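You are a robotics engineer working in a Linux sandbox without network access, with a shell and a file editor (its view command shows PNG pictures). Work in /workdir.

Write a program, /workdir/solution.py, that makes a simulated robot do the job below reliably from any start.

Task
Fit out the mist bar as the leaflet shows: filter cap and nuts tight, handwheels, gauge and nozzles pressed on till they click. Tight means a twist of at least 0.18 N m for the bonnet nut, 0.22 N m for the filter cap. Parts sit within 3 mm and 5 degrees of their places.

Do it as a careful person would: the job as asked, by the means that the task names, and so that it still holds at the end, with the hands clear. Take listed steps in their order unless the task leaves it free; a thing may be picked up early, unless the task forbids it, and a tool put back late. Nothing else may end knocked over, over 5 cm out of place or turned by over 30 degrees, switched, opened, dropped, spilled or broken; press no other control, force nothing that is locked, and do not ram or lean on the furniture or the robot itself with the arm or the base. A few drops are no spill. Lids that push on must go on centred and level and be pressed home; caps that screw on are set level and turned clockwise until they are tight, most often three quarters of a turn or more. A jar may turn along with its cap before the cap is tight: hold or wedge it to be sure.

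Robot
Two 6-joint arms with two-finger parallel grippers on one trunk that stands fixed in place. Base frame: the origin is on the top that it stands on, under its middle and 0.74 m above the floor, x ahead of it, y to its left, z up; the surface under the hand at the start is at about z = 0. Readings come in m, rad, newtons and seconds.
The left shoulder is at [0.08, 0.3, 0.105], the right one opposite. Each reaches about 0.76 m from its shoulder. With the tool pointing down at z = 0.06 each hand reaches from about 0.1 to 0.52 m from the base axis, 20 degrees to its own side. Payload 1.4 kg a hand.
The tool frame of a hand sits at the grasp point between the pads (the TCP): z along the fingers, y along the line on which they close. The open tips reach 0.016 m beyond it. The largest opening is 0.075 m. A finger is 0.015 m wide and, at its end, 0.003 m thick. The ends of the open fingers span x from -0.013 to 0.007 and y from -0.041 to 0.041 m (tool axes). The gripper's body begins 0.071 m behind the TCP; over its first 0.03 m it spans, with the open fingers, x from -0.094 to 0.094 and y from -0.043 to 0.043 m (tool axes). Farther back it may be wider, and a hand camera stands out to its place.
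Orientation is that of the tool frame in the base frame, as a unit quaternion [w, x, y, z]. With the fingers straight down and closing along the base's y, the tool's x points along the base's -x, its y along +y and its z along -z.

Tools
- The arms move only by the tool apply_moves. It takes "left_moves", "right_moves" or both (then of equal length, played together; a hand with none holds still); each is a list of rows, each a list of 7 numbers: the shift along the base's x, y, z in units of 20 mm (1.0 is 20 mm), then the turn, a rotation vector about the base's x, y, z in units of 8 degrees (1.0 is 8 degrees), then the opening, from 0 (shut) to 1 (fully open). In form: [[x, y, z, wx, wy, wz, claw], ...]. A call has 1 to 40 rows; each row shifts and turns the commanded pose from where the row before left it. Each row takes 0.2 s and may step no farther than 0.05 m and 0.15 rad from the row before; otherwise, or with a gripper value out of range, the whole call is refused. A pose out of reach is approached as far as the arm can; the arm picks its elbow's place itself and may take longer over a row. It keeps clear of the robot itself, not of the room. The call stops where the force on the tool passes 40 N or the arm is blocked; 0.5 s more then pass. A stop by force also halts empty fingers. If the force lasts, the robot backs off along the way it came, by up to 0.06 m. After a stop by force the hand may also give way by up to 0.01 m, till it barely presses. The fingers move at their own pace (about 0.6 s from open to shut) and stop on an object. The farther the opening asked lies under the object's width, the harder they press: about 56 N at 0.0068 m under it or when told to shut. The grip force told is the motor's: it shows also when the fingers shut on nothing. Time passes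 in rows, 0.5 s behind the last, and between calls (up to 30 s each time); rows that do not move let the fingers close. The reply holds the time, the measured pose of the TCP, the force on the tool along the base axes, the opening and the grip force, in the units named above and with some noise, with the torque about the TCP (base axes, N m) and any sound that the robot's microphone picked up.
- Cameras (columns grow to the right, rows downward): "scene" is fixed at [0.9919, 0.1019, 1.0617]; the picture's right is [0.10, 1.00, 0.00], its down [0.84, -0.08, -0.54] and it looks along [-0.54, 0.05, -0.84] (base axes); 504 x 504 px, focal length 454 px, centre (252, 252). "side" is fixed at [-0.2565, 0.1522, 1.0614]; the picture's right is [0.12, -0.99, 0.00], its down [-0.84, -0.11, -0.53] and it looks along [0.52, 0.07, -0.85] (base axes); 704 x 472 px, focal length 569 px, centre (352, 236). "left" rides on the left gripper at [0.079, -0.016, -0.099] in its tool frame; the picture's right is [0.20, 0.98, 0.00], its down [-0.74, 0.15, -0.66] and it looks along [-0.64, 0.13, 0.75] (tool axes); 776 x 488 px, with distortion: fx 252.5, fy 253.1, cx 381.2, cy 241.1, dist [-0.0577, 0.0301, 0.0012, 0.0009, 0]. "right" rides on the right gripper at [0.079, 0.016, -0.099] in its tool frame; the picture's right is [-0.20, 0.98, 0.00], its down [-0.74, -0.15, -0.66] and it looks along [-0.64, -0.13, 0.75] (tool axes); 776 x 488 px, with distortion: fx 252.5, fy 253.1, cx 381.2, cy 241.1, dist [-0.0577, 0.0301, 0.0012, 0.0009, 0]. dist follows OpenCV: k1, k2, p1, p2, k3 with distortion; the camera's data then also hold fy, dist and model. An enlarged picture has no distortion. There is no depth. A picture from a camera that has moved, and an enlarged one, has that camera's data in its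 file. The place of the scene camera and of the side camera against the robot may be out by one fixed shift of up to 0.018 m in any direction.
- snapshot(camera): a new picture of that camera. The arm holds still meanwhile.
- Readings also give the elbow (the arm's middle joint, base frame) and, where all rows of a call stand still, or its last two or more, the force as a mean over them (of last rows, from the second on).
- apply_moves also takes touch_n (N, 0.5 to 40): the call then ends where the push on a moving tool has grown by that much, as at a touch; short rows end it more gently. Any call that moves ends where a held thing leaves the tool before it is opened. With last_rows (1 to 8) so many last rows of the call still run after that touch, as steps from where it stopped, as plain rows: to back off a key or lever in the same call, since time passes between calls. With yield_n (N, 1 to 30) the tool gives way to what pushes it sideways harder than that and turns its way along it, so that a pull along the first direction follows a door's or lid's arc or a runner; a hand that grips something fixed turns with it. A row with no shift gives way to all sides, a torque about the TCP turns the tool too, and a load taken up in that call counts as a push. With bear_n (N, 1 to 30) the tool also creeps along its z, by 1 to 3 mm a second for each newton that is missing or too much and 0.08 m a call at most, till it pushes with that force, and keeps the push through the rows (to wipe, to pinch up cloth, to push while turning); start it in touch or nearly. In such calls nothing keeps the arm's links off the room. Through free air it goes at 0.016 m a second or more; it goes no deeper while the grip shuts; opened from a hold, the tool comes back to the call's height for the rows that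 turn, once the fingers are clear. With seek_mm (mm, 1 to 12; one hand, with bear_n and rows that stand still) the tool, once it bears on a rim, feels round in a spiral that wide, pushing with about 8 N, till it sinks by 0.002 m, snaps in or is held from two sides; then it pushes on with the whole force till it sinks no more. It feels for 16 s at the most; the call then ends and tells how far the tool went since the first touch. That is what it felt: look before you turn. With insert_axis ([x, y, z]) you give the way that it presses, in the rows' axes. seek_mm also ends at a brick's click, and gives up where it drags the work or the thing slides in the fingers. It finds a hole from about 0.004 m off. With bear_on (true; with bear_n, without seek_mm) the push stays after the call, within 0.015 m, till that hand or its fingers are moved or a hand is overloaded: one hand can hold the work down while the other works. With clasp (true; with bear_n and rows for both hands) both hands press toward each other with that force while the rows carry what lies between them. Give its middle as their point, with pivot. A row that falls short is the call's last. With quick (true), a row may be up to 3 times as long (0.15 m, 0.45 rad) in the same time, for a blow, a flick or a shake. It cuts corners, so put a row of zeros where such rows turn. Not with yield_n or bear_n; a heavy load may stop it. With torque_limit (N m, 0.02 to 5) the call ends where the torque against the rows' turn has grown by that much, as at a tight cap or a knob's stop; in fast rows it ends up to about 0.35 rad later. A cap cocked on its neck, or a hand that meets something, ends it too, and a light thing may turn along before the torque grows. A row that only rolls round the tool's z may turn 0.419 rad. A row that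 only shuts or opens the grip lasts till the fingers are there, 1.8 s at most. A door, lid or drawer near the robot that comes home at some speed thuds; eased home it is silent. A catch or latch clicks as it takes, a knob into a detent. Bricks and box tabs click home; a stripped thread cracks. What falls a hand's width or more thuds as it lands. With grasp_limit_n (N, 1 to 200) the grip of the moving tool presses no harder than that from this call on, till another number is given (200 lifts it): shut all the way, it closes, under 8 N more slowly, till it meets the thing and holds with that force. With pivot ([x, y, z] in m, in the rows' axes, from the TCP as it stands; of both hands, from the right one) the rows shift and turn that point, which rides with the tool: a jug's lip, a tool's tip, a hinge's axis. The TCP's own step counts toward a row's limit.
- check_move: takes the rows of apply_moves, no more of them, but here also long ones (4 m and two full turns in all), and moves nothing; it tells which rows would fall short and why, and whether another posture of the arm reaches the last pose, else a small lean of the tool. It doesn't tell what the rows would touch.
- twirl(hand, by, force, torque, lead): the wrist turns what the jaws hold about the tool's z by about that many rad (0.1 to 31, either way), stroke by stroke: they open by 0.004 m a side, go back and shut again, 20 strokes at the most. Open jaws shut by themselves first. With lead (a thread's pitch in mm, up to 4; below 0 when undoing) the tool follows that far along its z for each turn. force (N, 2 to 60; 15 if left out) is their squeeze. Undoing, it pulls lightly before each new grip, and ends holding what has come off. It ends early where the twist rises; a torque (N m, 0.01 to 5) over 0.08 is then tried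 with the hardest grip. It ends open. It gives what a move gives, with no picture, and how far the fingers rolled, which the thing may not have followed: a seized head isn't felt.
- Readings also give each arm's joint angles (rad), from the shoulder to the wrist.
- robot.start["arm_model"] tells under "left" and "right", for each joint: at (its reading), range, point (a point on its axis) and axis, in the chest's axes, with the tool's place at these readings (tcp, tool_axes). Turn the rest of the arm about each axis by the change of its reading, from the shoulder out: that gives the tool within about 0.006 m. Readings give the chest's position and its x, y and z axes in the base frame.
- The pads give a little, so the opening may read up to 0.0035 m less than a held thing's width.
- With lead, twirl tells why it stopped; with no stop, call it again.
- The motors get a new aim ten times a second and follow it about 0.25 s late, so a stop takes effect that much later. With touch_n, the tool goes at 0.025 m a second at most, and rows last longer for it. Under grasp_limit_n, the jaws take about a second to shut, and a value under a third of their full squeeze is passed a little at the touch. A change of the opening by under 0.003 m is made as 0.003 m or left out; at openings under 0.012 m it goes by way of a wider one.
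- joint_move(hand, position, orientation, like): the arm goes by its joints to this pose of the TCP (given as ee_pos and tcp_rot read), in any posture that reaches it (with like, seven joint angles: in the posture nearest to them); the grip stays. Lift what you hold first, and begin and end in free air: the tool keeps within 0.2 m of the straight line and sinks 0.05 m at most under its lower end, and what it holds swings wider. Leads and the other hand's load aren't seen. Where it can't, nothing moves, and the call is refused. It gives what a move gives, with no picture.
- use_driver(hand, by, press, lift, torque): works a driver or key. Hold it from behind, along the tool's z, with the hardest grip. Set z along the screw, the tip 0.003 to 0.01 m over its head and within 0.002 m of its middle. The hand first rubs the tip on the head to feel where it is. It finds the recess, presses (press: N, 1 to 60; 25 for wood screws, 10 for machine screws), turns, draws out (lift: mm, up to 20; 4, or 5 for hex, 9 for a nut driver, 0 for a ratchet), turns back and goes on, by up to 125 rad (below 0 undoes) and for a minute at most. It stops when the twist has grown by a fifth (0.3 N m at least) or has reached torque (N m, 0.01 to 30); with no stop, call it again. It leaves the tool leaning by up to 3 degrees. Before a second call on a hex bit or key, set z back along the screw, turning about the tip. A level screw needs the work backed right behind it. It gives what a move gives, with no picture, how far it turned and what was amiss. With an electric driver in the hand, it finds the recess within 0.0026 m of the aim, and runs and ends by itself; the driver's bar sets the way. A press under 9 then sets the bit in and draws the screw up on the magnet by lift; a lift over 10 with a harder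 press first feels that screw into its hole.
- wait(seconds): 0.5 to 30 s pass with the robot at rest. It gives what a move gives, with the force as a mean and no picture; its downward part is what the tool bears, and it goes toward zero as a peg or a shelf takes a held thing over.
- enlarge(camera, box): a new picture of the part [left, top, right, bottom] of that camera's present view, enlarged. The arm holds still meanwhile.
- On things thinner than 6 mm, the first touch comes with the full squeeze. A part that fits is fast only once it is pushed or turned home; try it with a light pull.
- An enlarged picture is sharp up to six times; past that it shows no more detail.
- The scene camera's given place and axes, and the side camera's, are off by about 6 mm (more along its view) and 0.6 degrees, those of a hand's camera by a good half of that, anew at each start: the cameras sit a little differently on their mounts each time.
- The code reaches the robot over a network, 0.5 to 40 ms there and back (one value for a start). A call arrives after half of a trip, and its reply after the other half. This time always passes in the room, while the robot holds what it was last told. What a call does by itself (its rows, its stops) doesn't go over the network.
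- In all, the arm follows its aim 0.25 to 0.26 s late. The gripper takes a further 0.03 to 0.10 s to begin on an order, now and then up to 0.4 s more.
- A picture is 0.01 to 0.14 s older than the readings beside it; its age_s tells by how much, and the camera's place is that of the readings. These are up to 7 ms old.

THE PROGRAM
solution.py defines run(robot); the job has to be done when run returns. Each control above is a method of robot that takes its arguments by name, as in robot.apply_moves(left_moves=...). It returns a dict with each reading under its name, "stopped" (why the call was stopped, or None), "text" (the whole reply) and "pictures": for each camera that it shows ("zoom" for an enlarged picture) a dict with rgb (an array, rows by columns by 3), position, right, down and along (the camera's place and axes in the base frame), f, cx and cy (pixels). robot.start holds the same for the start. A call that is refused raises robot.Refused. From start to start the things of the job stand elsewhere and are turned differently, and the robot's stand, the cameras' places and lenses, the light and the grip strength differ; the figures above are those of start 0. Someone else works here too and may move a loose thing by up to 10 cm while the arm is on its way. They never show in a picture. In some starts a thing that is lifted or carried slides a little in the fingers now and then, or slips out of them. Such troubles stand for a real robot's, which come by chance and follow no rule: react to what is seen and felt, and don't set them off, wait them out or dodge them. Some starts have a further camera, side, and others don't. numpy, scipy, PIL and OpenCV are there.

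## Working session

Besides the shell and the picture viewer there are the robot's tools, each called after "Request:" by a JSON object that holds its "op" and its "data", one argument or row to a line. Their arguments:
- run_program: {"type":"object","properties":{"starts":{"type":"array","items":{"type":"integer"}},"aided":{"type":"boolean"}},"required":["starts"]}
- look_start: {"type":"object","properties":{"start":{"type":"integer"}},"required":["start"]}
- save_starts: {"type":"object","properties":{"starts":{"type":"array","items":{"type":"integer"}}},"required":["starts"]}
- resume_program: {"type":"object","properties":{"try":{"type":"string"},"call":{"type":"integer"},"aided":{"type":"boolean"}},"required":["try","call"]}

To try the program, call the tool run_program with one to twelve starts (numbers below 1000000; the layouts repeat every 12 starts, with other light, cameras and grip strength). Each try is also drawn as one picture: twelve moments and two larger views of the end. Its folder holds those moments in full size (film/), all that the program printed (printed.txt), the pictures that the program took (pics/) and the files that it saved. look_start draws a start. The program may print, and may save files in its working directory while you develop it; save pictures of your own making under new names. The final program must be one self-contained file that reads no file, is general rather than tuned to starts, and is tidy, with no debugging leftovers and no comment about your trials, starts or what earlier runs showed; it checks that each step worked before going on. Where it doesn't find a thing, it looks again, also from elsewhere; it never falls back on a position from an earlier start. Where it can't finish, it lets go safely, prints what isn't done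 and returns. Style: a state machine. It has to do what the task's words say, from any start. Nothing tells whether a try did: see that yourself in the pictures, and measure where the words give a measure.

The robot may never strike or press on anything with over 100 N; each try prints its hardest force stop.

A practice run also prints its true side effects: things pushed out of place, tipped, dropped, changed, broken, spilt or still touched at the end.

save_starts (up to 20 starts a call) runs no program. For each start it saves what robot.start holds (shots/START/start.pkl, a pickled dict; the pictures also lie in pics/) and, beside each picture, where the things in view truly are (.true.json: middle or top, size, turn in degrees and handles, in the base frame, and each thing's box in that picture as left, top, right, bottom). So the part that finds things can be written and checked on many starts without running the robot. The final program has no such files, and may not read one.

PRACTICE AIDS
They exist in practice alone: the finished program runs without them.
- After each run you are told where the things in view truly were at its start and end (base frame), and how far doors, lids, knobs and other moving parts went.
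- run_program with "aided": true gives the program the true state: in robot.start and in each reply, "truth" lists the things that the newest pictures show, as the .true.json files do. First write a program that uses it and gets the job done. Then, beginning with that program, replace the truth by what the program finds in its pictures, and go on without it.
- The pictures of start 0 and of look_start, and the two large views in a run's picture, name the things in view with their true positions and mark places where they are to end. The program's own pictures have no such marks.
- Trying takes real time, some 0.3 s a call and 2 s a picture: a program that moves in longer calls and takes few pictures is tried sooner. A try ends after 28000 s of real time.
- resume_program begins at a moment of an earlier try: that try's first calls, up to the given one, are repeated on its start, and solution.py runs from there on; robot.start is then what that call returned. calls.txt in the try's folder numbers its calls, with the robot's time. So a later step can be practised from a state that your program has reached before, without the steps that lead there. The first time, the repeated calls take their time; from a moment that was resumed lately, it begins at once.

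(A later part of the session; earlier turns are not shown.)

```bash
cd /workdir && cp dev/built_run57.py solution.py; for s in 84 86; do echo "== $s"; awk '/MOVE sealing ring/{f=1} f{print} /GIVE UP/{if(f) exit}' runs/058_start$s/log.txt | grep -a -v -E "again|   dip|seat 0|> (choose|search)" | cut -c1-230 | head -75; done
```

```text
== 84
113 t310 MOVE sealing ring [745.2 306. 31. ] left tilt 57 h [0. 25.4 3. ] skew 0 cost 8.65 seat [-135.  0. 66.2]
113 t310 > approach
117 t327 > aim
118 t327 seen [3.7 6.6 0.1] slip [-0. 0. -1.4] arm off [-0. -6.7 9. 0.4 -25.1 -4.2]
120 t329 seen [4.1 5.5 0.1] slip [0. 0. -0.8] arm off [-0.6 0.5 -1.2 -2. 1.5 -0.7]
120 t329 > reach_ring
127 t337 ring tip [0.8 -1.1 3.2] moved [0.3 -0.1 -0. ]
127 t337 > grasp
128 t338 gap 0 width 4.6 force 0.1 [0.6 0. 0.7 -0.1 -3.7 -0.6]
128 t338 > missed
128 t338 MISSED
131 t342 MOVE sealing ring [754.6 314.3 26.4] left tilt 57 h [0. -25.4 3. ] skew 45 cost 13.5 seat [-135.  0. 66.2]
131 t342 > approach
134 t349 > aim
135 t349 seen [-5.5 10.7 -0.7] slip [0. -0. 0.] arm off [6.5 -10.3 -1.9 71.3 138.6 292.4]
135 t349 MOVE sealing ring [755.5 315.9 28.2] left tilt 45 h [0. -25.4 3. ] skew 45 cost 11.2 seat [-135.  0. 66.2]
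135 t349 > approach
138 t355 > aim
139 t355 seen [0. -0.4 0.6] slip [-0. 0. 0.] arm off [0.1 -1.4 -0.6 -0.5 2. -2.2]
139 t355 > reach_ring
150 t367 ring tip [1.1 -1.8 -3.1] moved [-0.6 -1. 1.2]
150 t367 > grasp
151 t369 gap 6 width 4.6 force 21.8 [-0.2 -0.1 -0.5 -0. 1.1 -0.1]
153 t371 held 4 0.59 62 [10.6 -7. 14.5 578.6 34.1 -433.3] False
153 t371 sight  
153 t371 > bring
153 t371 > rethink
153 t371 rethink: cost 5.38 27
153 t371 > bring
155 t377 bar slip [-0.9 0.4 -1. ]
155 t377 > align
156 t377 held 1 0.67 76 [0.3 0.2 -0.5 -5.1 0.2 0.7] False
156 t377 sight [-0.3 0.6 44.6 0.4 6. ] TRUE [4. 3.] z[109. 125.] yaw -87.0 tilt 8
158 t379 held 3 0.76 66 [-5.  0.9 1.1 -63.9 -136.4 23.4] True
158 t379 sight [-1. 2.9 24.9 137. -30.4] TRUE [5. 2.] z[ 86. 102.] yaw -87.0 tilt 8
158 t379 > rethink
159 t382 rethink: cost 4.3 29.4
159 t382 > bring
161 t384 bar slip [-0.2 0.1 0.5]
161 t384 > align
162 t384 held 1 0.88 121 [1.2 0.3 -1.7 -19.9 14.8 9.7] False
162 t384 sight [1.7 0.6 44. 1.5 18.1] TRUE [7. 1.] z[110. 117.] yaw -84.0 tilt 1
164 t387 held 1 0.83 73 [-0.2 0.1 -0.8 -19.3 -9. 14.8] False
164 t387 sight [0.8 1.2 25.8 22.1 12.3] TRUE [6. 1.] z[92. 99.] yaw -83.0 tilt 1
164 t387 > lay_ring
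169 t396 ring over [-0.6 -0.6 25.7 -85.9 -77.3] far [-0.7 -0.7 -0. ] TRUE [ 4. -1.] z[ 89. 103.] yaw -83.0 tilt 7
180 t406 ring down [-0.1 -0.9 16. -94.6 -57.7] tip -0.19
186 t414 > inspect_ring
187 t414 fitted 1 0.443 48.7 [-0.1 -0.2 0.1 -5.2 -0.9 0. ]
187 t414 fitted 6 0.23 27.1 [-1.  1.8 7.7 -237.9 -226.2 -1.2]
187 t414 fitted 6 0.222 26.2 [-1.2 1.3 8.1 -155.3 -267.7 519.5]
187 t414 fitted 6 0.309 36.3 [-1.9 0.4 8.5 17.9 -336.3 1054. ]
187 t414 fitted 6 0.406 49.7 [-1.4 -0.5 8.5 -18.1 -353.2 1553.8]
187 t414 fitted 6 0.328 41.3 [-0.1 -0.5 10.1 102.8 -416.5 2067.5]
187 t414 fitted 6 0.351 43.1 [0.6 -0.7 12.8 239.4 -472.2 2571.1]
187 t414 fitted 6 0.326 34.4 [0.6 -0.7 12.3 -350.1 342.2 -3102.5]
187 t414 fitted 6 0.318 29.5 [1.4  0.1  8.6 -366.3 217. -2590.3]
187 t414 fitted 6 0.258 22.9 [0.5  1.5 12.6 -332.9 79.1 -2076.6]
187 t414 fitted 6 0.352 30 [0.2  0.7  8.2 -340.6 27.1 -1561. ]
187 t414 fitted 6 0.339 33.6 [0.5  1.  12.9 -303.8 -75.8 -1039.8]
187 t414 fitted 6 0.291 31.8 [-0.8 2.6 9.3 -273.1 -128.5 -523.5]
187 t414 INSPECT sealing ring felt True seen False [0. 0. 0.] [0. 0.] TRUE [3. 3.] z[63. 99.] yaw -85.0 tilt 28
187 t414 > loosen
187 t414 LOOSEN
188 t414 MOVE sealing ring [572.4 283.1 74.8] left tilt 42 h [0. 25.4 3. ] skew 0 cost 6.8 seat [-135.  0. 66.2]
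188 t414 > approach
191 t423 > aim
192 t423 seen [-11.2 -0.5 5.5] slip [0.3 0.2 -0.2] arm off [13. -0.9 -4.1 41.2 -15.3 -163.9]
192 t423 MOVE sealing ring [561.6 278.4 80.6] left tilt 36 h [0. -25.4 3. ] skew 0 cost 5.22 seat [-135.  0. 66.2]
192 t423 > approach
195 t430 > aim
196 t430 seen [0.5 0. 0.2] slip [-0.1 -0. -0.5] arm off [-0.9 0.4 0.1 0.2 0.8 -6.1]
196 t430 > reach_ring
205 t440 ring tip [-0.7 0.4 12.9] moved [0.1 0.2 0.3]
218 t454 ring tip [-0.5 0.3 14. ] moved [0.1 0.8 -0.7]
== 86
133 t301 MOVE sealing ring [767.3 328.6 30.6] left tilt 39 h [0. 25.4 3. ] skew 45 cost 15.5 seat [-135.  0. 66.2]
133 t301 > approach
136 t311 > aim
137 t311 seen [20.1 -2.9 0.7] slip [0. 0. -4.5] arm off [-22.8 3.2 1.2 -5.6 20.5 0.9]
139 t314 seen [20.6 -2.7 0.7] slip [0. 0. -4.4] arm off [-1.3 -0.7 -2.8 1.5 0.6 -0.1]
139 t314 > reach_ring
149 t325 ring tip [1.3 1.2 -3.4] moved [0.1 -1. 0.1]
149 t325 > grasp
150 t327 gap 5.6 width 4.6 force 23.9 [1.6 -0.2 3.7 0.4 -8.1 -0.5]
152 t329 held 4 0.2 20 [-3.5 7.6 26.6 -960.9 138.9 89.1] False
152 t329 sight  
152 t329 > bring
153 t334 cut short: stopped in row 18 (left hand): the held thing left the tool; the commanded pose is now the measured one []
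153 t334 > lost
153 t334 LOST 0
163 t344 no move for sealing ring []
165 t349 no move for sealing ring []
167 t353 no move for sealing ring []
169 t357 no move for sealing ring []
171 t363 no move for sealing ring []
174 t373 no move for sealing ring []
179 t376 no move for sealing ring []
183 t382 no move for sealing ring []
185 t386 no move for sealing ring []
187 t390 no move for sealing ring []
190 t395 no move for sealing ring []
193 t407 no move for sealing ring []
198 t412 no move for sealing ring []
201 t416 no move for sealing ring []
203 t420 no move for sealing ring []
205 t424 no move for sealing ring []
207 t429 no move for sealing ring []
207 t429 > give_up
207 t429 GIVE UP ['sealing ring', 'filter cap']
```

```bash
cd /workdir && sed -n '/def truth_of/,/^def /p' dev/lib.py | head -20; for d in runs/04[158]_start* runs/058_start*; do [ -f $d/log.txt ] || continue; echo "$(basename $d): $(grep -a -E 'MOVE sealing|INSPECT sealing|ring pressed|FITTED sealing|LOST|MISSED' $d/log.txt | awk '/MOVE sealing/{f=1} f{print} /FITTED sealing/{exit}' | head -12 | sed -E 's/.*MOVE sealing ring \[([-0-9]+)[.0-9]* ([-0-9]+).*tilt ([0-9]+) h.*skew ([0-9]+) cost [0-9.]+ ([a-z]+).*/M(\1,\2,t\3,s\4,\5)/; s/.*INSPECT.*seen ([TF])[a-z]+ (\[[^]]*\]) (\[[^]]*\]) TRUE.*z(\[[^]]*\]).*tilt ([0-9]+).*/I(\1 z\4 t\5)/; s/.*ring pressed (.*)/P\1/; s/.*FITTED.*/OK/; s/.*LOST.*/LOST/; s/.*MISSED.*/MISS/' | tr '\n' ' ')"; done | cut -c1-260
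```

```text
def truth_of(job):
    """true place of the listed thing of the moved kind that is nearest to the seat: in the bar frame against the seat's xy"""
    T=DBG.spy and getattr(DBG.spy,'truth',None); m=job.move
    if not T or not m.seat: return ''
    if isinstance(T,dict): T=T.get('things',[])
    key=m.thing.kind.name.split()[-1]; c=[t for t in T if key in t['name'] and 'centre' in t]
    if not c: return ''
    at=(job.scene.bar@m.seat.pose)[:3,3]; g=lambda t: np.array(t['centre'])
    t=min(c,key=lambda t:norm(g(t)[:2]-at[:2]))
    if norm(g(t)[:2]-at[:2])>.03: return ''
    return 'TRUE %s z%s yaw %s tilt %s'%(np.round(((g(t)-at)@job.scene.bar[:3,:3])[:2]*1e3),np.round(np.array(t.get('foot_top_z',[0]))*1e3),t.get('yaw'),t.get('tilt'))
041_start24: M(751,309,t57,s0,seat) 
041_start25: M(370,651,t39,s0,seat) I(T z[66. 72.] t0) OK 
041_start26: M(783,324,t42,s45,seat) I(T z[66. 72.] t0) OK 
041_start27: M(428,-37,t39,s0,seat) I(T z[66. 72.] t0) OK 
041_start28: M(495,82,t39,s0,seat) I(T z[66. 72.] t0) OK 
041_start29: M(177,56,t42,s0,seat) I(T z[66. 72.] t0) OK 
041_start30: M(461,67,t39,s0,seat) I(T z[66. 72.] t0) OK 
041_start31: M(751,358,t60,s0,seat) I(T z[66. 72.] t0) OK 
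041_start32: M(428,-23,t39,s0,seat) I(T z[66. 72.] t0) OK 
041_start33: M(789,247,t39,s45,seat) I(T z[66. 72.] t0) OK 
041_start34: M(283,162,t39,s0,seat) I(T z[66. 72.] t0) OK 
041_start35: M(184,49,t39,s0,seat) I(T z[66. 72.] t0) OK 
045_start36: M(747,309,t54,s0,seat) M(760,312,t72,s0,seat) I(T z[64. 99.] t25) I(T z[64. 99.] t25) P[-0.4 -0.8 -0.2] I(F z[63. 99.] t25) M(562,280,t39,s45,seat) M(561,281,t36,s0,seat) MISS M(560,280,t33,s0,seat) MISS M(561,281,t39,s0,seat) 
045_start37: M(371,655,t39,s0,seat) I(T z[66. 72.] t0) OK 
045_start38: M(786,325,t39,s45,seat) I(T z[66. 72.] t0) OK 
045_start39: M(425,-41,t39,s0,seat) I(T z[66. 72.] t0) OK 
045_start40: M(494,83,t39,s0,seat) I(T z[66. 72.] t0) OK 
045_start41: M(177,56,t39,s0,seat) MISS M(174,59,t39,s0,seat) I(T z[66. 72.] t0) OK 
045_start42: M(454,71,t39,s0,seat) I(T z[66. 72.] t0) OK 
045_start43: M(755,360,t60,s0,seat) MISS M(755,360,t60,s0,seat) MISS M(758,354,t54,s0,seat) I(T z[66. 72.] t0) OK 
045_start44: M(426,-25,t39,s0,seat) I(T z[66. 72.] t0) OK 
045_start45: M(790,246,t39,s45,seat) I(T z[66. 72.] t0) OK 
045_start47: M(183,41,t39,s0,seat) I(T z[66. 72.] t0) OK 
048_start48: M(746,311,t54,s0,seat) I(T z[ 66. 102.] t24) I(T z[ 66. 102.] t24) P[-0.8 0.1 -4. ] I(F z[ 60. 104.] t29) M(566,279,t36,s0,seat) M(561,277,t42,s0,seat) I(T z[66. 72.] t0) OK 
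048_start49: M(371,655,t39,s0,seat) I(T z[66. 72.] t0) OK 
048_start50: M(785,326,t39,s45,seat) I(T z[66. 72.] t0) OK 
048_start51: M(427,-37,t39,s0,seat) I(T z[66. 72.] t0) OK 
048_start52: 
048_start53: M(180,56,t39,s0,seat) I(T z[66. 72.] t0) OK 
048_start54: M(460,62,t39,s0,seat) I(T z[64. 97.] t21) I(T z[64. 97.] t21) P[1.2 -0.3 -0.2] I(T z[68. 95.] t19) I(T z[68. 95.] t19) P[0.3 -2.7 -1. ] I(T z[69. 93.] t15) I(T z[69. 93.] t15) P[-0.3 -1.1 -0.4] I(T z[66. 72.] t0) OK 
048_start55: M(755,359,t60,s0,seat) I(T z[66. 72.] t0) OK 
048_start56: M(427,-24,t39,s0,seat) I(T z[66. 72.] t0) OK 
048_start57: M(787,249,t39,s45,seat) I(T z[66. 72.] t0) OK 
048_start58: M(285,163,t39,s0,seat) I(T z[66. 72.] t0) OK 
048_start59: M(184,41,t39,s0,seat) I(T z[66. 72.] t0) OK 
058_start84: M(745,306,t57,s0,seat) MISS M(754,314,t57,s45,seat) M(755,315,t45,s45,seat) I(F z[63. 99.] t28) M(572,283,t42,s0,seat) M(561,278,t36,s0,seat) MISS M(562,279,t36,s0,seat) MISS M(562,278,t36,s0,seat) MISS 
058_start85: M(371,654,t39,s0,seat) I(T z[66. 72.] t0) OK 
058_start86: M(767,328,t39,s45,seat) LOST 
058_start95: M(182,39,t39,s0,seat) I(T z[66. 72.] t0) OK 
```

```bash
cd /workdir; ls runs | sed 's/_start.*//' | uniq | tr '\n' ' '
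```

```text
002 003 004 005 006 007 008 009 010 011 012 013 014 015 016 017 018 019 020 021 022 023 024 025 026 027 028 029 030 031 032 033 034 035 036 037 038 039 040 041 042 043 044 045 046 047 048 049 050 051 052 053 054 055 056 057 058 
```

```bash
cd /workdir && for r in 045_start36 048_start48 048_start54 048_start55 048_start50; do echo "== $r"; awk '/MOVE sealing ring/{f=1} f{print} /INSPECT/{if(f) exit}' runs/$r/log.txt | grep -a -E "ring tip|gap|held|sight|ring over|ring down|INSPECT|rethink:" | cut -c1-200; done
```

```text
== 045_start36
133 t322 ring tip [1.6 -4.1 -1.1] moved [0.3 -0.4 0.6]
135 t324 gap 4.3 width 4.6 force 22.3 [-0.2 -0. -0.7 -0.1 0.9 0. ]
137 t326 held 2 0.49 15 [0.5 -0.3 -0.6 39.3 11.1 -27.2] True
137 t326 sight  
137 t326 rethink: cost inf 11.9
158 t352 ring tip [-0.4 -1. 1.2] moved [0.4 0.3 -0.6]
160 t354 gap 3.9 width 4.6 force 23.2 [0.2 -0.1 0.5 -0.3 -1.2 -0.8]
162 t356 held 1 0.3 8 [1.5 0. 2.1 -5.1 -70.9 6.4] False
162 t356 sight  
165 t364 held 3 0.43 23 [8.1 0.5 1.3 100.4 -170.7 57. ] False
165 t364 sight [0.8 0.4 46. -5.1 6.6] TRUE [-5.  1.] z[109. 117.] yaw -93.0 tilt 2
167 t367 held 1 0.64 27 [2.4 -0.5 2.1 0.2 -5.9 -14.3] False
167 t367 sight [-3. 0. 20.3 1.8 -12.5] TRUE [-7. -0.] z[86. 94.] yaw -93.0 tilt 2
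168 t370 rethink: cost 5.24 13.7
171 t378 held 4 0.93 83 [-3.7 0.7 8.1 -201.8 -23.8 2.7] False
171 t378 sight [1.2 9.1 47.5 62.7 -33.7] TRUE [0. 7.] z[110. 121.] yaw 177.0 tilt 4
171 t378 rethink: cost 3.85 13.2
174 t384 held 2 0.59 11 [0.8 0.6 1.6 12.7 -34.6 103.5] False
174 t384 sight [-0.8 1. 47.1 -7. 2.9] TRUE [ 1. -2.] z[107. 119.] yaw -132.0 tilt 4
176 t387 held 1 0.83 38 [1.4 1.3 1.3 -27.2 -14.8 57.4] False
176 t387 sight [-2.1 0.6 22.7 58.5 27.7] TRUE [ 2. -3.] z[85. 96.] yaw -132.0 tilt 4
178 t389 held 1 0.72 32 [0.5 0. -0.2 -0.6 12.4 3. ] False
178 t389 sight [2. 1. 23.4 -6.4 16.1] TRUE [ 6. -3.] z[88. 95.] yaw -132.0 tilt 0
180 t394 ring over [0.4 0.7 25.1 83.2 84.5] far [0.7 0.7 -0. ] TRUE [ 3. -3.] z[ 86. 101.] yaw -132.0 tilt 7
187 t400 ring down [0.2 1.5 16.9 73.6 93.1] tip 3.65
192 t405 held 3 0.69 31 [-2.9 -0.9 -1.7 -25. -64. -131.7] False
192 t405 sight [-1. 0.6 20.8 13.2 -17.7] TRUE [ 2. -3.] z[85. 92.] yaw -132.0 tilt 1
196 t410 INSPECT sealing ring felt True seen True [-0.2 0.4 12.2] [9. -21.4] TRUE [ 1. -1.] z[64. 99.] yaw -131.0 tilt 25
== 048_start48
157 t404 ring tip [-2.2 5.9 -1.6] moved [0.1 -0.9 0.5]
159 t405 gap 4.2 width 4.6 force 22.3 [0. -0.1 -0.3 -0.2 0. -0.2]
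161 t407 held 2 0.44 50 [-0.5 -0.6 7.8 -30.8 75.2 -6.1] False
161 t407 sight  
161 t407 rethink: cost 6.78 27.9
164 t413 held 1 0.53 46 [-1.7 0.2 -0.4 -9.2 18.2 18.5] False
164 t413 sight [-0.4 1. 46.6 17.1 21.7] TRUE [1. 7.] z[103. 122.] yaw 172.0 tilt 10
166 t417 held 1 0.61 58 [0.2 -0.2 -0.1 -4.7 3.5 3.6] False
166 t417 sight [0.7 -0.1 23.8 3.1 4.5] TRUE [2. 6.] z[81. 98.] yaw 172.0 tilt 9
173 t428 ring over [-1. -0.9 26.9 -112.8 -48.9] far [-0.9 -0.4 -0. ] TRUE [2. 6.] z[ 84. 103.] yaw 171.0 tilt 10
180 t434 ring down [-1.2 -0.3 19.1 -126.7 -43.1] tip 1.52
185 t440 held 4 0.71 51 [-2.1 -0.5 5.7 -60.3 159.1 29.8] False
185 t440 sight [0.1 6.9 20.3 -85.8 115.3] TRUE [1. 7.] z[83. 96.] yaw 171.0 tilt 8
189 t445 INSPECT sealing ring felt True seen True [0.9 1.2 12.1] [-4.6 20. ] TRUE [1. 5.] z[ 66. 102.] yaw 173.0 tilt 24
== 048_start54
116 t273 ring tip [0.2 0.9 2.1] moved [-0.6 -0.5 1. ]
118 t275 gap 3.1 width 4.6 force 26.6 [0. 0.9 0.3 1.5 -2.2 1.3]
120 t277 held 3 0.95 168 [5.1 -2.8 7.7 265.1 -6. -151.3] False
120 t277 sight  
120 t277 rethink: cost 1.86 26.4
123 t283 held 1 0.92 156 [-0. 0. 0.3 1.8 -0.5 -0.6] False
123 t283 sight [0. 1.9 44. -5. -3.4] TRUE [ 2. -1.] z[110. 117.] yaw -169.0 tilt 0
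125 t286 held 1 0.82 104 [-0. -0. 0. 0.6 -1.5 -0.5] False
125 t286 sight [0.4 0. 23.9 -2.9 -0.3] TRUE [ 3. -3.] z[90. 96.] yaw -169.0 tilt 0
127 t291 ring over [-1.  0.1 24.5 -115.2 4.6] far [-1. 0. -0.] TRUE [ 0. -4.] z[ 87. 101.] yaw -169.0 tilt 7
130 t294 cut short: stopped in row 2 (right hand): the held thing left the tool; the commanded pose is now the measured one []
130 t294 ring down [0.1 0.7 17.8 -130.8 16. ] tip 6.04
138 t302 sight [0.4 -1.5 17.4 -134.3 20.7] TRUE [ 1. -3.] z[64. 97.] yaw -162.0 tilt 21
142 t307 INSPECT sealing ring felt True seen True [-0.1 0.9 11.3] [-14.6 -14.5] TRUE [ 1. -3.] z[64. 97.] yaw -162.0 tilt 21
== 048_start55
152 t333 ring tip [0.4 -0.6 -2.5] moved [2.3 -0.7 0.9]
154 t334 gap 4 width 4.6 force 28.8 [1.1 0.2 4.3 1.2 -6.9 -0. ]
156 t336 held 3 0.57 64 [3.8 -1. 4.8 75.9 -79. -90.8] False
156 t336 sight  
156 t336 rethink: cost 3.33 28.5
159 t342 held 3 0.77 61 [2.1 -0.2 1.4 34.2 78.6 15.8] True
159 t342 sight [-1.6 -0.9 43.4 -66.7 55.9] TRUE [0. 3.] z[107. 118.] yaw -97.0 tilt 5
161 t347 held 1 0.78 68 [0.2 -0.1 0. 0.3 2.8 -0.4] False
161 t347 sight [0.1 0.5 22.5 -10.2 -3. ] TRUE [2. 5.] z[88. 95.] yaw -98.0 tilt 1
166 t355 ring over [-0.9 -0.7 24.7 -80.6 -92.4] far [-0.7 -0.7 -0. ] TRUE [1. 4.] z[ 86. 100.] yaw -98.0 tilt 8
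178 t366 ring down [-1.3 -0.2 13.3 -96.1 -80.1] tip -0.0107
182 t370 held 1 0.79 77 [0.3 -0.2 0.7 12.2 -0.6 -19.8] False
182 t370 sight [-0.1 1.4 13.1 -114.8 -101.1] TRUE [1. 5.] z[75. 90.] yaw -98.0 tilt 9
186 t374 INSPECT sealing ring felt True seen True [0.4 0.4 -0.1] [-0.3 0.2] TRUE [1. 5.] z[66. 72.] yaw -99.0 tilt 0
== 048_start50
146 t319 ring tip [2.1 0.3 -4.3] moved [0.4 1.2 0.4]
148 t322 gap 5.9 width 4.6 force 22.8 [2.7 -1.9 7.2 -0.3 -12.7 -4.1]
150 t324 held 4 0.85 113 [10.2 8.8 12.2 -593.6 -6.3 452.1] False
150 t324 sight  
150 t324 rethink: cost 5.09 26.4
153 t330 held 1 0.84 138 [-0.1 -0.1 0.1 5.8 -8.2 -3.7] False
153 t330 sight [-0.4 0.4 46.2 3.7 -10.4] TRUE [-5. 11.] z[112. 119.] yaw -172.0 tilt 1
155 t333 held 1 0.79 91 [-0.1 -0. 0. 2.7 -4.9 -1.4] False
155 t333 sight [-0.9 -0.3 23. -3.5 -9.9] TRUE [-6. 10.] z[89. 95.] yaw -172.0 tilt 0
158 t338 ring over [-1.4 -0.2 23.7 91.9 87.9] far [0.7 0.7 0. ] TRUE [-7. 10.] z[ 87. 101.] yaw -173.0 tilt 7
164 t344 ring down [-1. -0.2 13.6 70. 90.8] tip -2.22
169 t350 held 3 0.8 86 [-1.3 -2.5 -2.6 131.5 15.7 -53.3] False
169 t350 sight [-0.5 -0.8 17.9 -21.7 -10.1] TRUE [-6. 10.] z[83. 91.] yaw -173.0 tilt 1
173 t354 INSPECT sealing ring felt True seen True [0.6 -0.5 0. ] [-0.5 0.1] TRUE [-5. 11.] z[66. 72.] yaw -173.0 tilt 0
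```

```bash
cd /workdir
sed -n '/^class Fit/,$p' src/d_view.py; grep -n "^def \|^class " src/a_geom.py | cut -c1-110 | tr '\n' ';'
```

```text
class Fit:
    """Moves a body till its outline lies on the picture's edges. `doubt` is the covariance of its
    pose beforehand (shift, then turn about its origin). Gives the pose, the share of the outline
    that was found (`match`) and what the picture alone tells about the pose (`knowledge`, an
    information matrix, and `evidence`, its product with the step from the pose beforehand)."""

    def __init__(self, view, body, others, doubt, reach, guess=None):
        self.pose, self.match, self.points, self.knowledge = body.pose, 0.0, 0, np.zeros((6, 6))
        self.evidence = np.zeros(6)
        moving, firmness = Body(body.solids, body.pose if guess is None else guess), np.linalg.inv(doubt)
        outline = Outline(view, moving, others)
        if len(outline.index) < 8:
            return
        scale = view.f / np.median(view.project(outline.points)[1])
        pixels = max(reach * scale, 2.0)
        if pixels > 5:
            offset = outline.across @ outline.best_shift(view, pixels)
            self.solve(view, moving, body.pose, firmness, outline, offset, outline.weight, 2.0)
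            pixels = max(pixels / 2.5, 4.0)
        for size in (pixels, pixels * 0.7, max(pixels * 0.4, 2.5), 2.5, 2.0):
            outline = Outline(view, moving, others)
            if len(outline.index) < 8:
                return
            offset, clear = outline.search(view, size)
            left = self.solve(view, moving, body.pose, firmness, outline, offset, clear * outline.weight, max(size / 3, 0.7))
        good = clear * (np.abs(left) < max(1.2, 0.5 * MM * scale))
        self.pose, self.points = moving.pose, float(outline.weight @ good)
        self.match = self.points / outline.weight.sum()
        self.outline, self.left, self.clear = outline, left, clear  #D

    def solve(self, view, moving, start, firmness, outline, offset, weight, spread):
        pixels, depth = view.project(outline.points)
        pull = np.c_[outline.across, -((pixels - view.centre) * outline.across).sum(1) / view.f]
        pull = pull * (view.f / depth)[:, None] @ view.pose[:3, :3].T
        slope = np.c_[pull, np.cross(outline.points - moving.pose[:3, 3], pull)]
        done, step = step_between(start, moving.pose), np.zeros(6)
        trust = weight / max(1.0, math.sqrt(weight.sum() / 20)) / max(spread, 0.15 * MM * view.f / np.median(depth)) ** 2
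        for _ in range(5):
            robust = trust / (1 + ((offset - slope @ step) / spread) ** 2) ** 1.5
            self.knowledge = slope.T @ (slope * robust[:, None])
            step = np.linalg.solve(self.knowledge + firmness, slope.T @ (robust * offset) - firmness @ done)
        self.evidence = (self.knowledge + firmness) @ (done + step)
        moving.pose = stepped(moving.pose, step)
        return offset - slope @ step


def doubt_of(shift, turn):
    return np.diag(np.r_[np.broadcast_to(shift, 3), np.broadcast_to(turn, 3)] ** 2)


def doubt_about(axes, body, shift, turn):
    """The doubt of a body's pose that may shift along the axes of some frame and turn about them."""
    rot = axes[:3, :3]
    spread = np.block([[rot, np.cross(rot.T, body[:3, 3] - axes[:3, 3]).T], [np.zeros((3, 3)), rot]])
    return spread @ doubt_of(shift, turn) @ spread.T
26:def rot_x(a):;31:def rot_y(a):;36:def rot_z(a):;41:def rot_vec(v):;45:def frame(rot=None, at=(0, 0, 0)):;53:def inverse(pose):;57:def carry(pose, points):;61:def shifted(pose, by):;65:def step_between(a, b):;70:def stepped(pose, step):;74:def norm(v):;78:def unit(v):;82:def angle_between(a, b):;86:def turn_onto(a, b):;94:def wrap(a):;
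```

```bash
cd /workdir && sed -n '1,/^class Outline/p' src/d_view.py | sed -n '/^class Backdrop/,$p'; sed -n '/^class Backdrop/,/^class /p' src/d_view.py | wc -l; ls runs/058_start84/c018* runs/058_start86/c015* runs/045_start36/c019* runs/048_start48/c018* runs/048_start54/c01[34]*
```

```text
class Backdrop:
    """The hues of a view beside what the bodies known so far should show there."""

    GRAIN = 3

    def __init__(self, view, bodies):
        self.view, self.hues = view, hues_of(view.rgb)
        columns, rows = (np.arange(-(-size // self.GRAIN)) * self.GRAIN + 1.0 for size in (view.width, view.height))
        self.pixels = np.stack(np.meshgrid(columns, rows), -1)
        self.far, self.paint, _ = (a.reshape(self.pixels.shape[:2]) for a in view.cast(self.pixels.reshape(-1, 2), bodies))

    def add(self, body, kind):
        (middle,), (depth,) = self.view.project(carry(body.pose, kind.middle))
        size = 2.5 * kind.reach * self.view.f / max(depth - kind.reach, 1e-3)
        near = np.nonzero((np.abs(self.pixels - middle) < size).all(-1))
        if len(near[0]):
            far, paint, owner = self.view.cast(self.pixels[near], [body])
            first = (owner == 0) & (far < self.far[near] + 5 * MM)
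            near = tuple(index[first] for index in near)
            self.far[near], self.paint[near] = far[first], paint[first]

    def rate(self, skin, poses):
        """For each pose of a skin: how much better it would explain the picture (as an area), how well its hues agree
        (up to 1), and which share of it is in sight."""
        eye = self.view.pose[:3, 3]
        local = np.einsum("nji,nj->ni", poses[:, :3, :3], eye - poses[:, :3, 3])
        far = np.linalg.norm(local[:, None] - skin.points, axis=-1)
        area = np.maximum(local @ skin.faces.T - (skin.points * skin.faces).sum(1), 0) / far * (far.mean() / far.mean(1, keepdims=True)) ** 2
        points = skin.points @ np.swapaxes(poses[:, :3, :3], 1, 2) + poses[:, None, :3, 3]
        pixels, depth = self.view.project(points.reshape(-1, 3))
        shown = (self.view.shows(pixels, 0) & (depth > 0.02)).reshape(area.shape)
        u, v = np.moveaxis(np.where(shown[..., None], pixels.reshape(*area.shape, 2) + 0.5, 0).astype(int), -1, 0)
        cell, hues = (v // self.GRAIN, u // self.GRAIN), self.hues[v, u]
        seen = area * (shown & (far < self.far[cell] + 8 * MM))
        agree = (seen * LIKENESS[skin.paint, hues]).sum(1)
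        gain = (agree - (seen * LIKENESS[self.paint[cell], hues]).sum(1)) / 2
        return gain, agree / (seen.sum(1) + 1e-12), seen.sum(1) / (area.sum(1) + 1e-12)

    def area(self, skin, pose):
        toward = unit((self.view.pose[:3, 3] - carry(pose, skin.points[0])) @ pose[:3, :3])
        return np.maximum(skin.faces @ toward, 0).sum()

    def slide(self, skin, pose, reach, turn=0.0, about=(0, 0, 0)):
        """Slides and turns a pose on its level to where it explains the picture best."""
        moves = np.array(list(itertools.product((0, -1, 1, -2, 2), (0, -1, 1, -2, 2), (0, -1, 1) if turn else (0,)))) / [2, 2, 1]
        for share in (1, 0.5, 0.25, 0.12):
            rots, pivot = turns(2, moves[:, 2] * turn * share), carry(pose, about)
            poses = frames(rots, pivot - rots @ pivot + moves * [1, 1, 0] * reach * share) @ pose
            pose = poses[np.argmax(self.rate(skin, poses)[0])]
        return pose

    def likely(self, skin, pose, doubt):
        """A few poses, within the doubt about one, that explain the picture well."""
        chance, area, firmness = np.random.default_rng(0), self.area(skin, pose), np.linalg.inv(doubt)

        def best(steps, count):
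            gain = self.rate(skin, np.array([stepped(pose, step) for step in steps]))[0]
            return steps[np.argsort(0.01 * area * (steps @ firmness * steps).sum(1) - gain)[:count]]

        steps = best(chance.multivariate_normal(np.zeros(6), doubt, 300), 3)
        return [stepped(pose, best(chance.multivariate_normal(step, doubt / 12, 80), 1)[0]) for step in steps]

    def spots(self, hue, least):
        """The pixel, the half width and the place of each unexplained spot of a hue that is at least that wide."""
        strange = (LIKENESS[self.paint, hue] < 0).astype(np.uint8)
        strange = cv2.erode(strange, np.ones((2, 2), np.uint8)).repeat(self.GRAIN, 0).repeat(self.GRAIN, 1)
        mask = ((self.hues == hue) & strange[:self.view.height, :self.view.width]).astype(np.uint8)
        inside = cv2.distanceTransform(cv2.morphologyEx(mask, cv2.MORPH_CLOSE, np.ones((3, 3), np.uint8)), cv2.DIST_L2, 3)
        count, labels, boxes, _ = cv2.connectedComponentsWithStats((inside > 1).astype(np.uint8))
        for label in range(1, count):
            left, top, width, height = boxes[label, :4]
            box = np.s_[top:top + height, left:left + width]
            v, u = np.add(np.unravel_index(np.argmax(inside[box] * (labels[box] == label)), (height, width)), (top, left))
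            far = self.far[v // self.GRAIN, u // self.GRAIN]
            place = self.view.pose[:3, 3] + self.view.rays([u, v])[0] * far
            size = inside[v, u] * self.view.project(place)[1][0] / self.view.f
            if size > least and far < 0.75:
                yield np.array([u, v], float), size, place


class Outline:
81
runs/045_start36/c0195_inspect_ring.pkl
runs/045_start36/c0196_press_ring.pkl
runs/048_start48/c0188_inspect_ring.pkl
runs/048_start48/c0189_press_ring.pkl
runs/048_start54/c0141_inspect_ring.pkl
runs/048_start54/c0142_press_ring.pkl
runs/058_start84/c0186_inspect_ring.pkl
runs/058_start84/c0187_loosen.pkl
runs/058_start84/c0188_approach.pkl
runs/058_start84/c0188_choose.pkl
runs/058_start86/c0152_bring.pkl
runs/058_start86/c0153_lost.pkl
```

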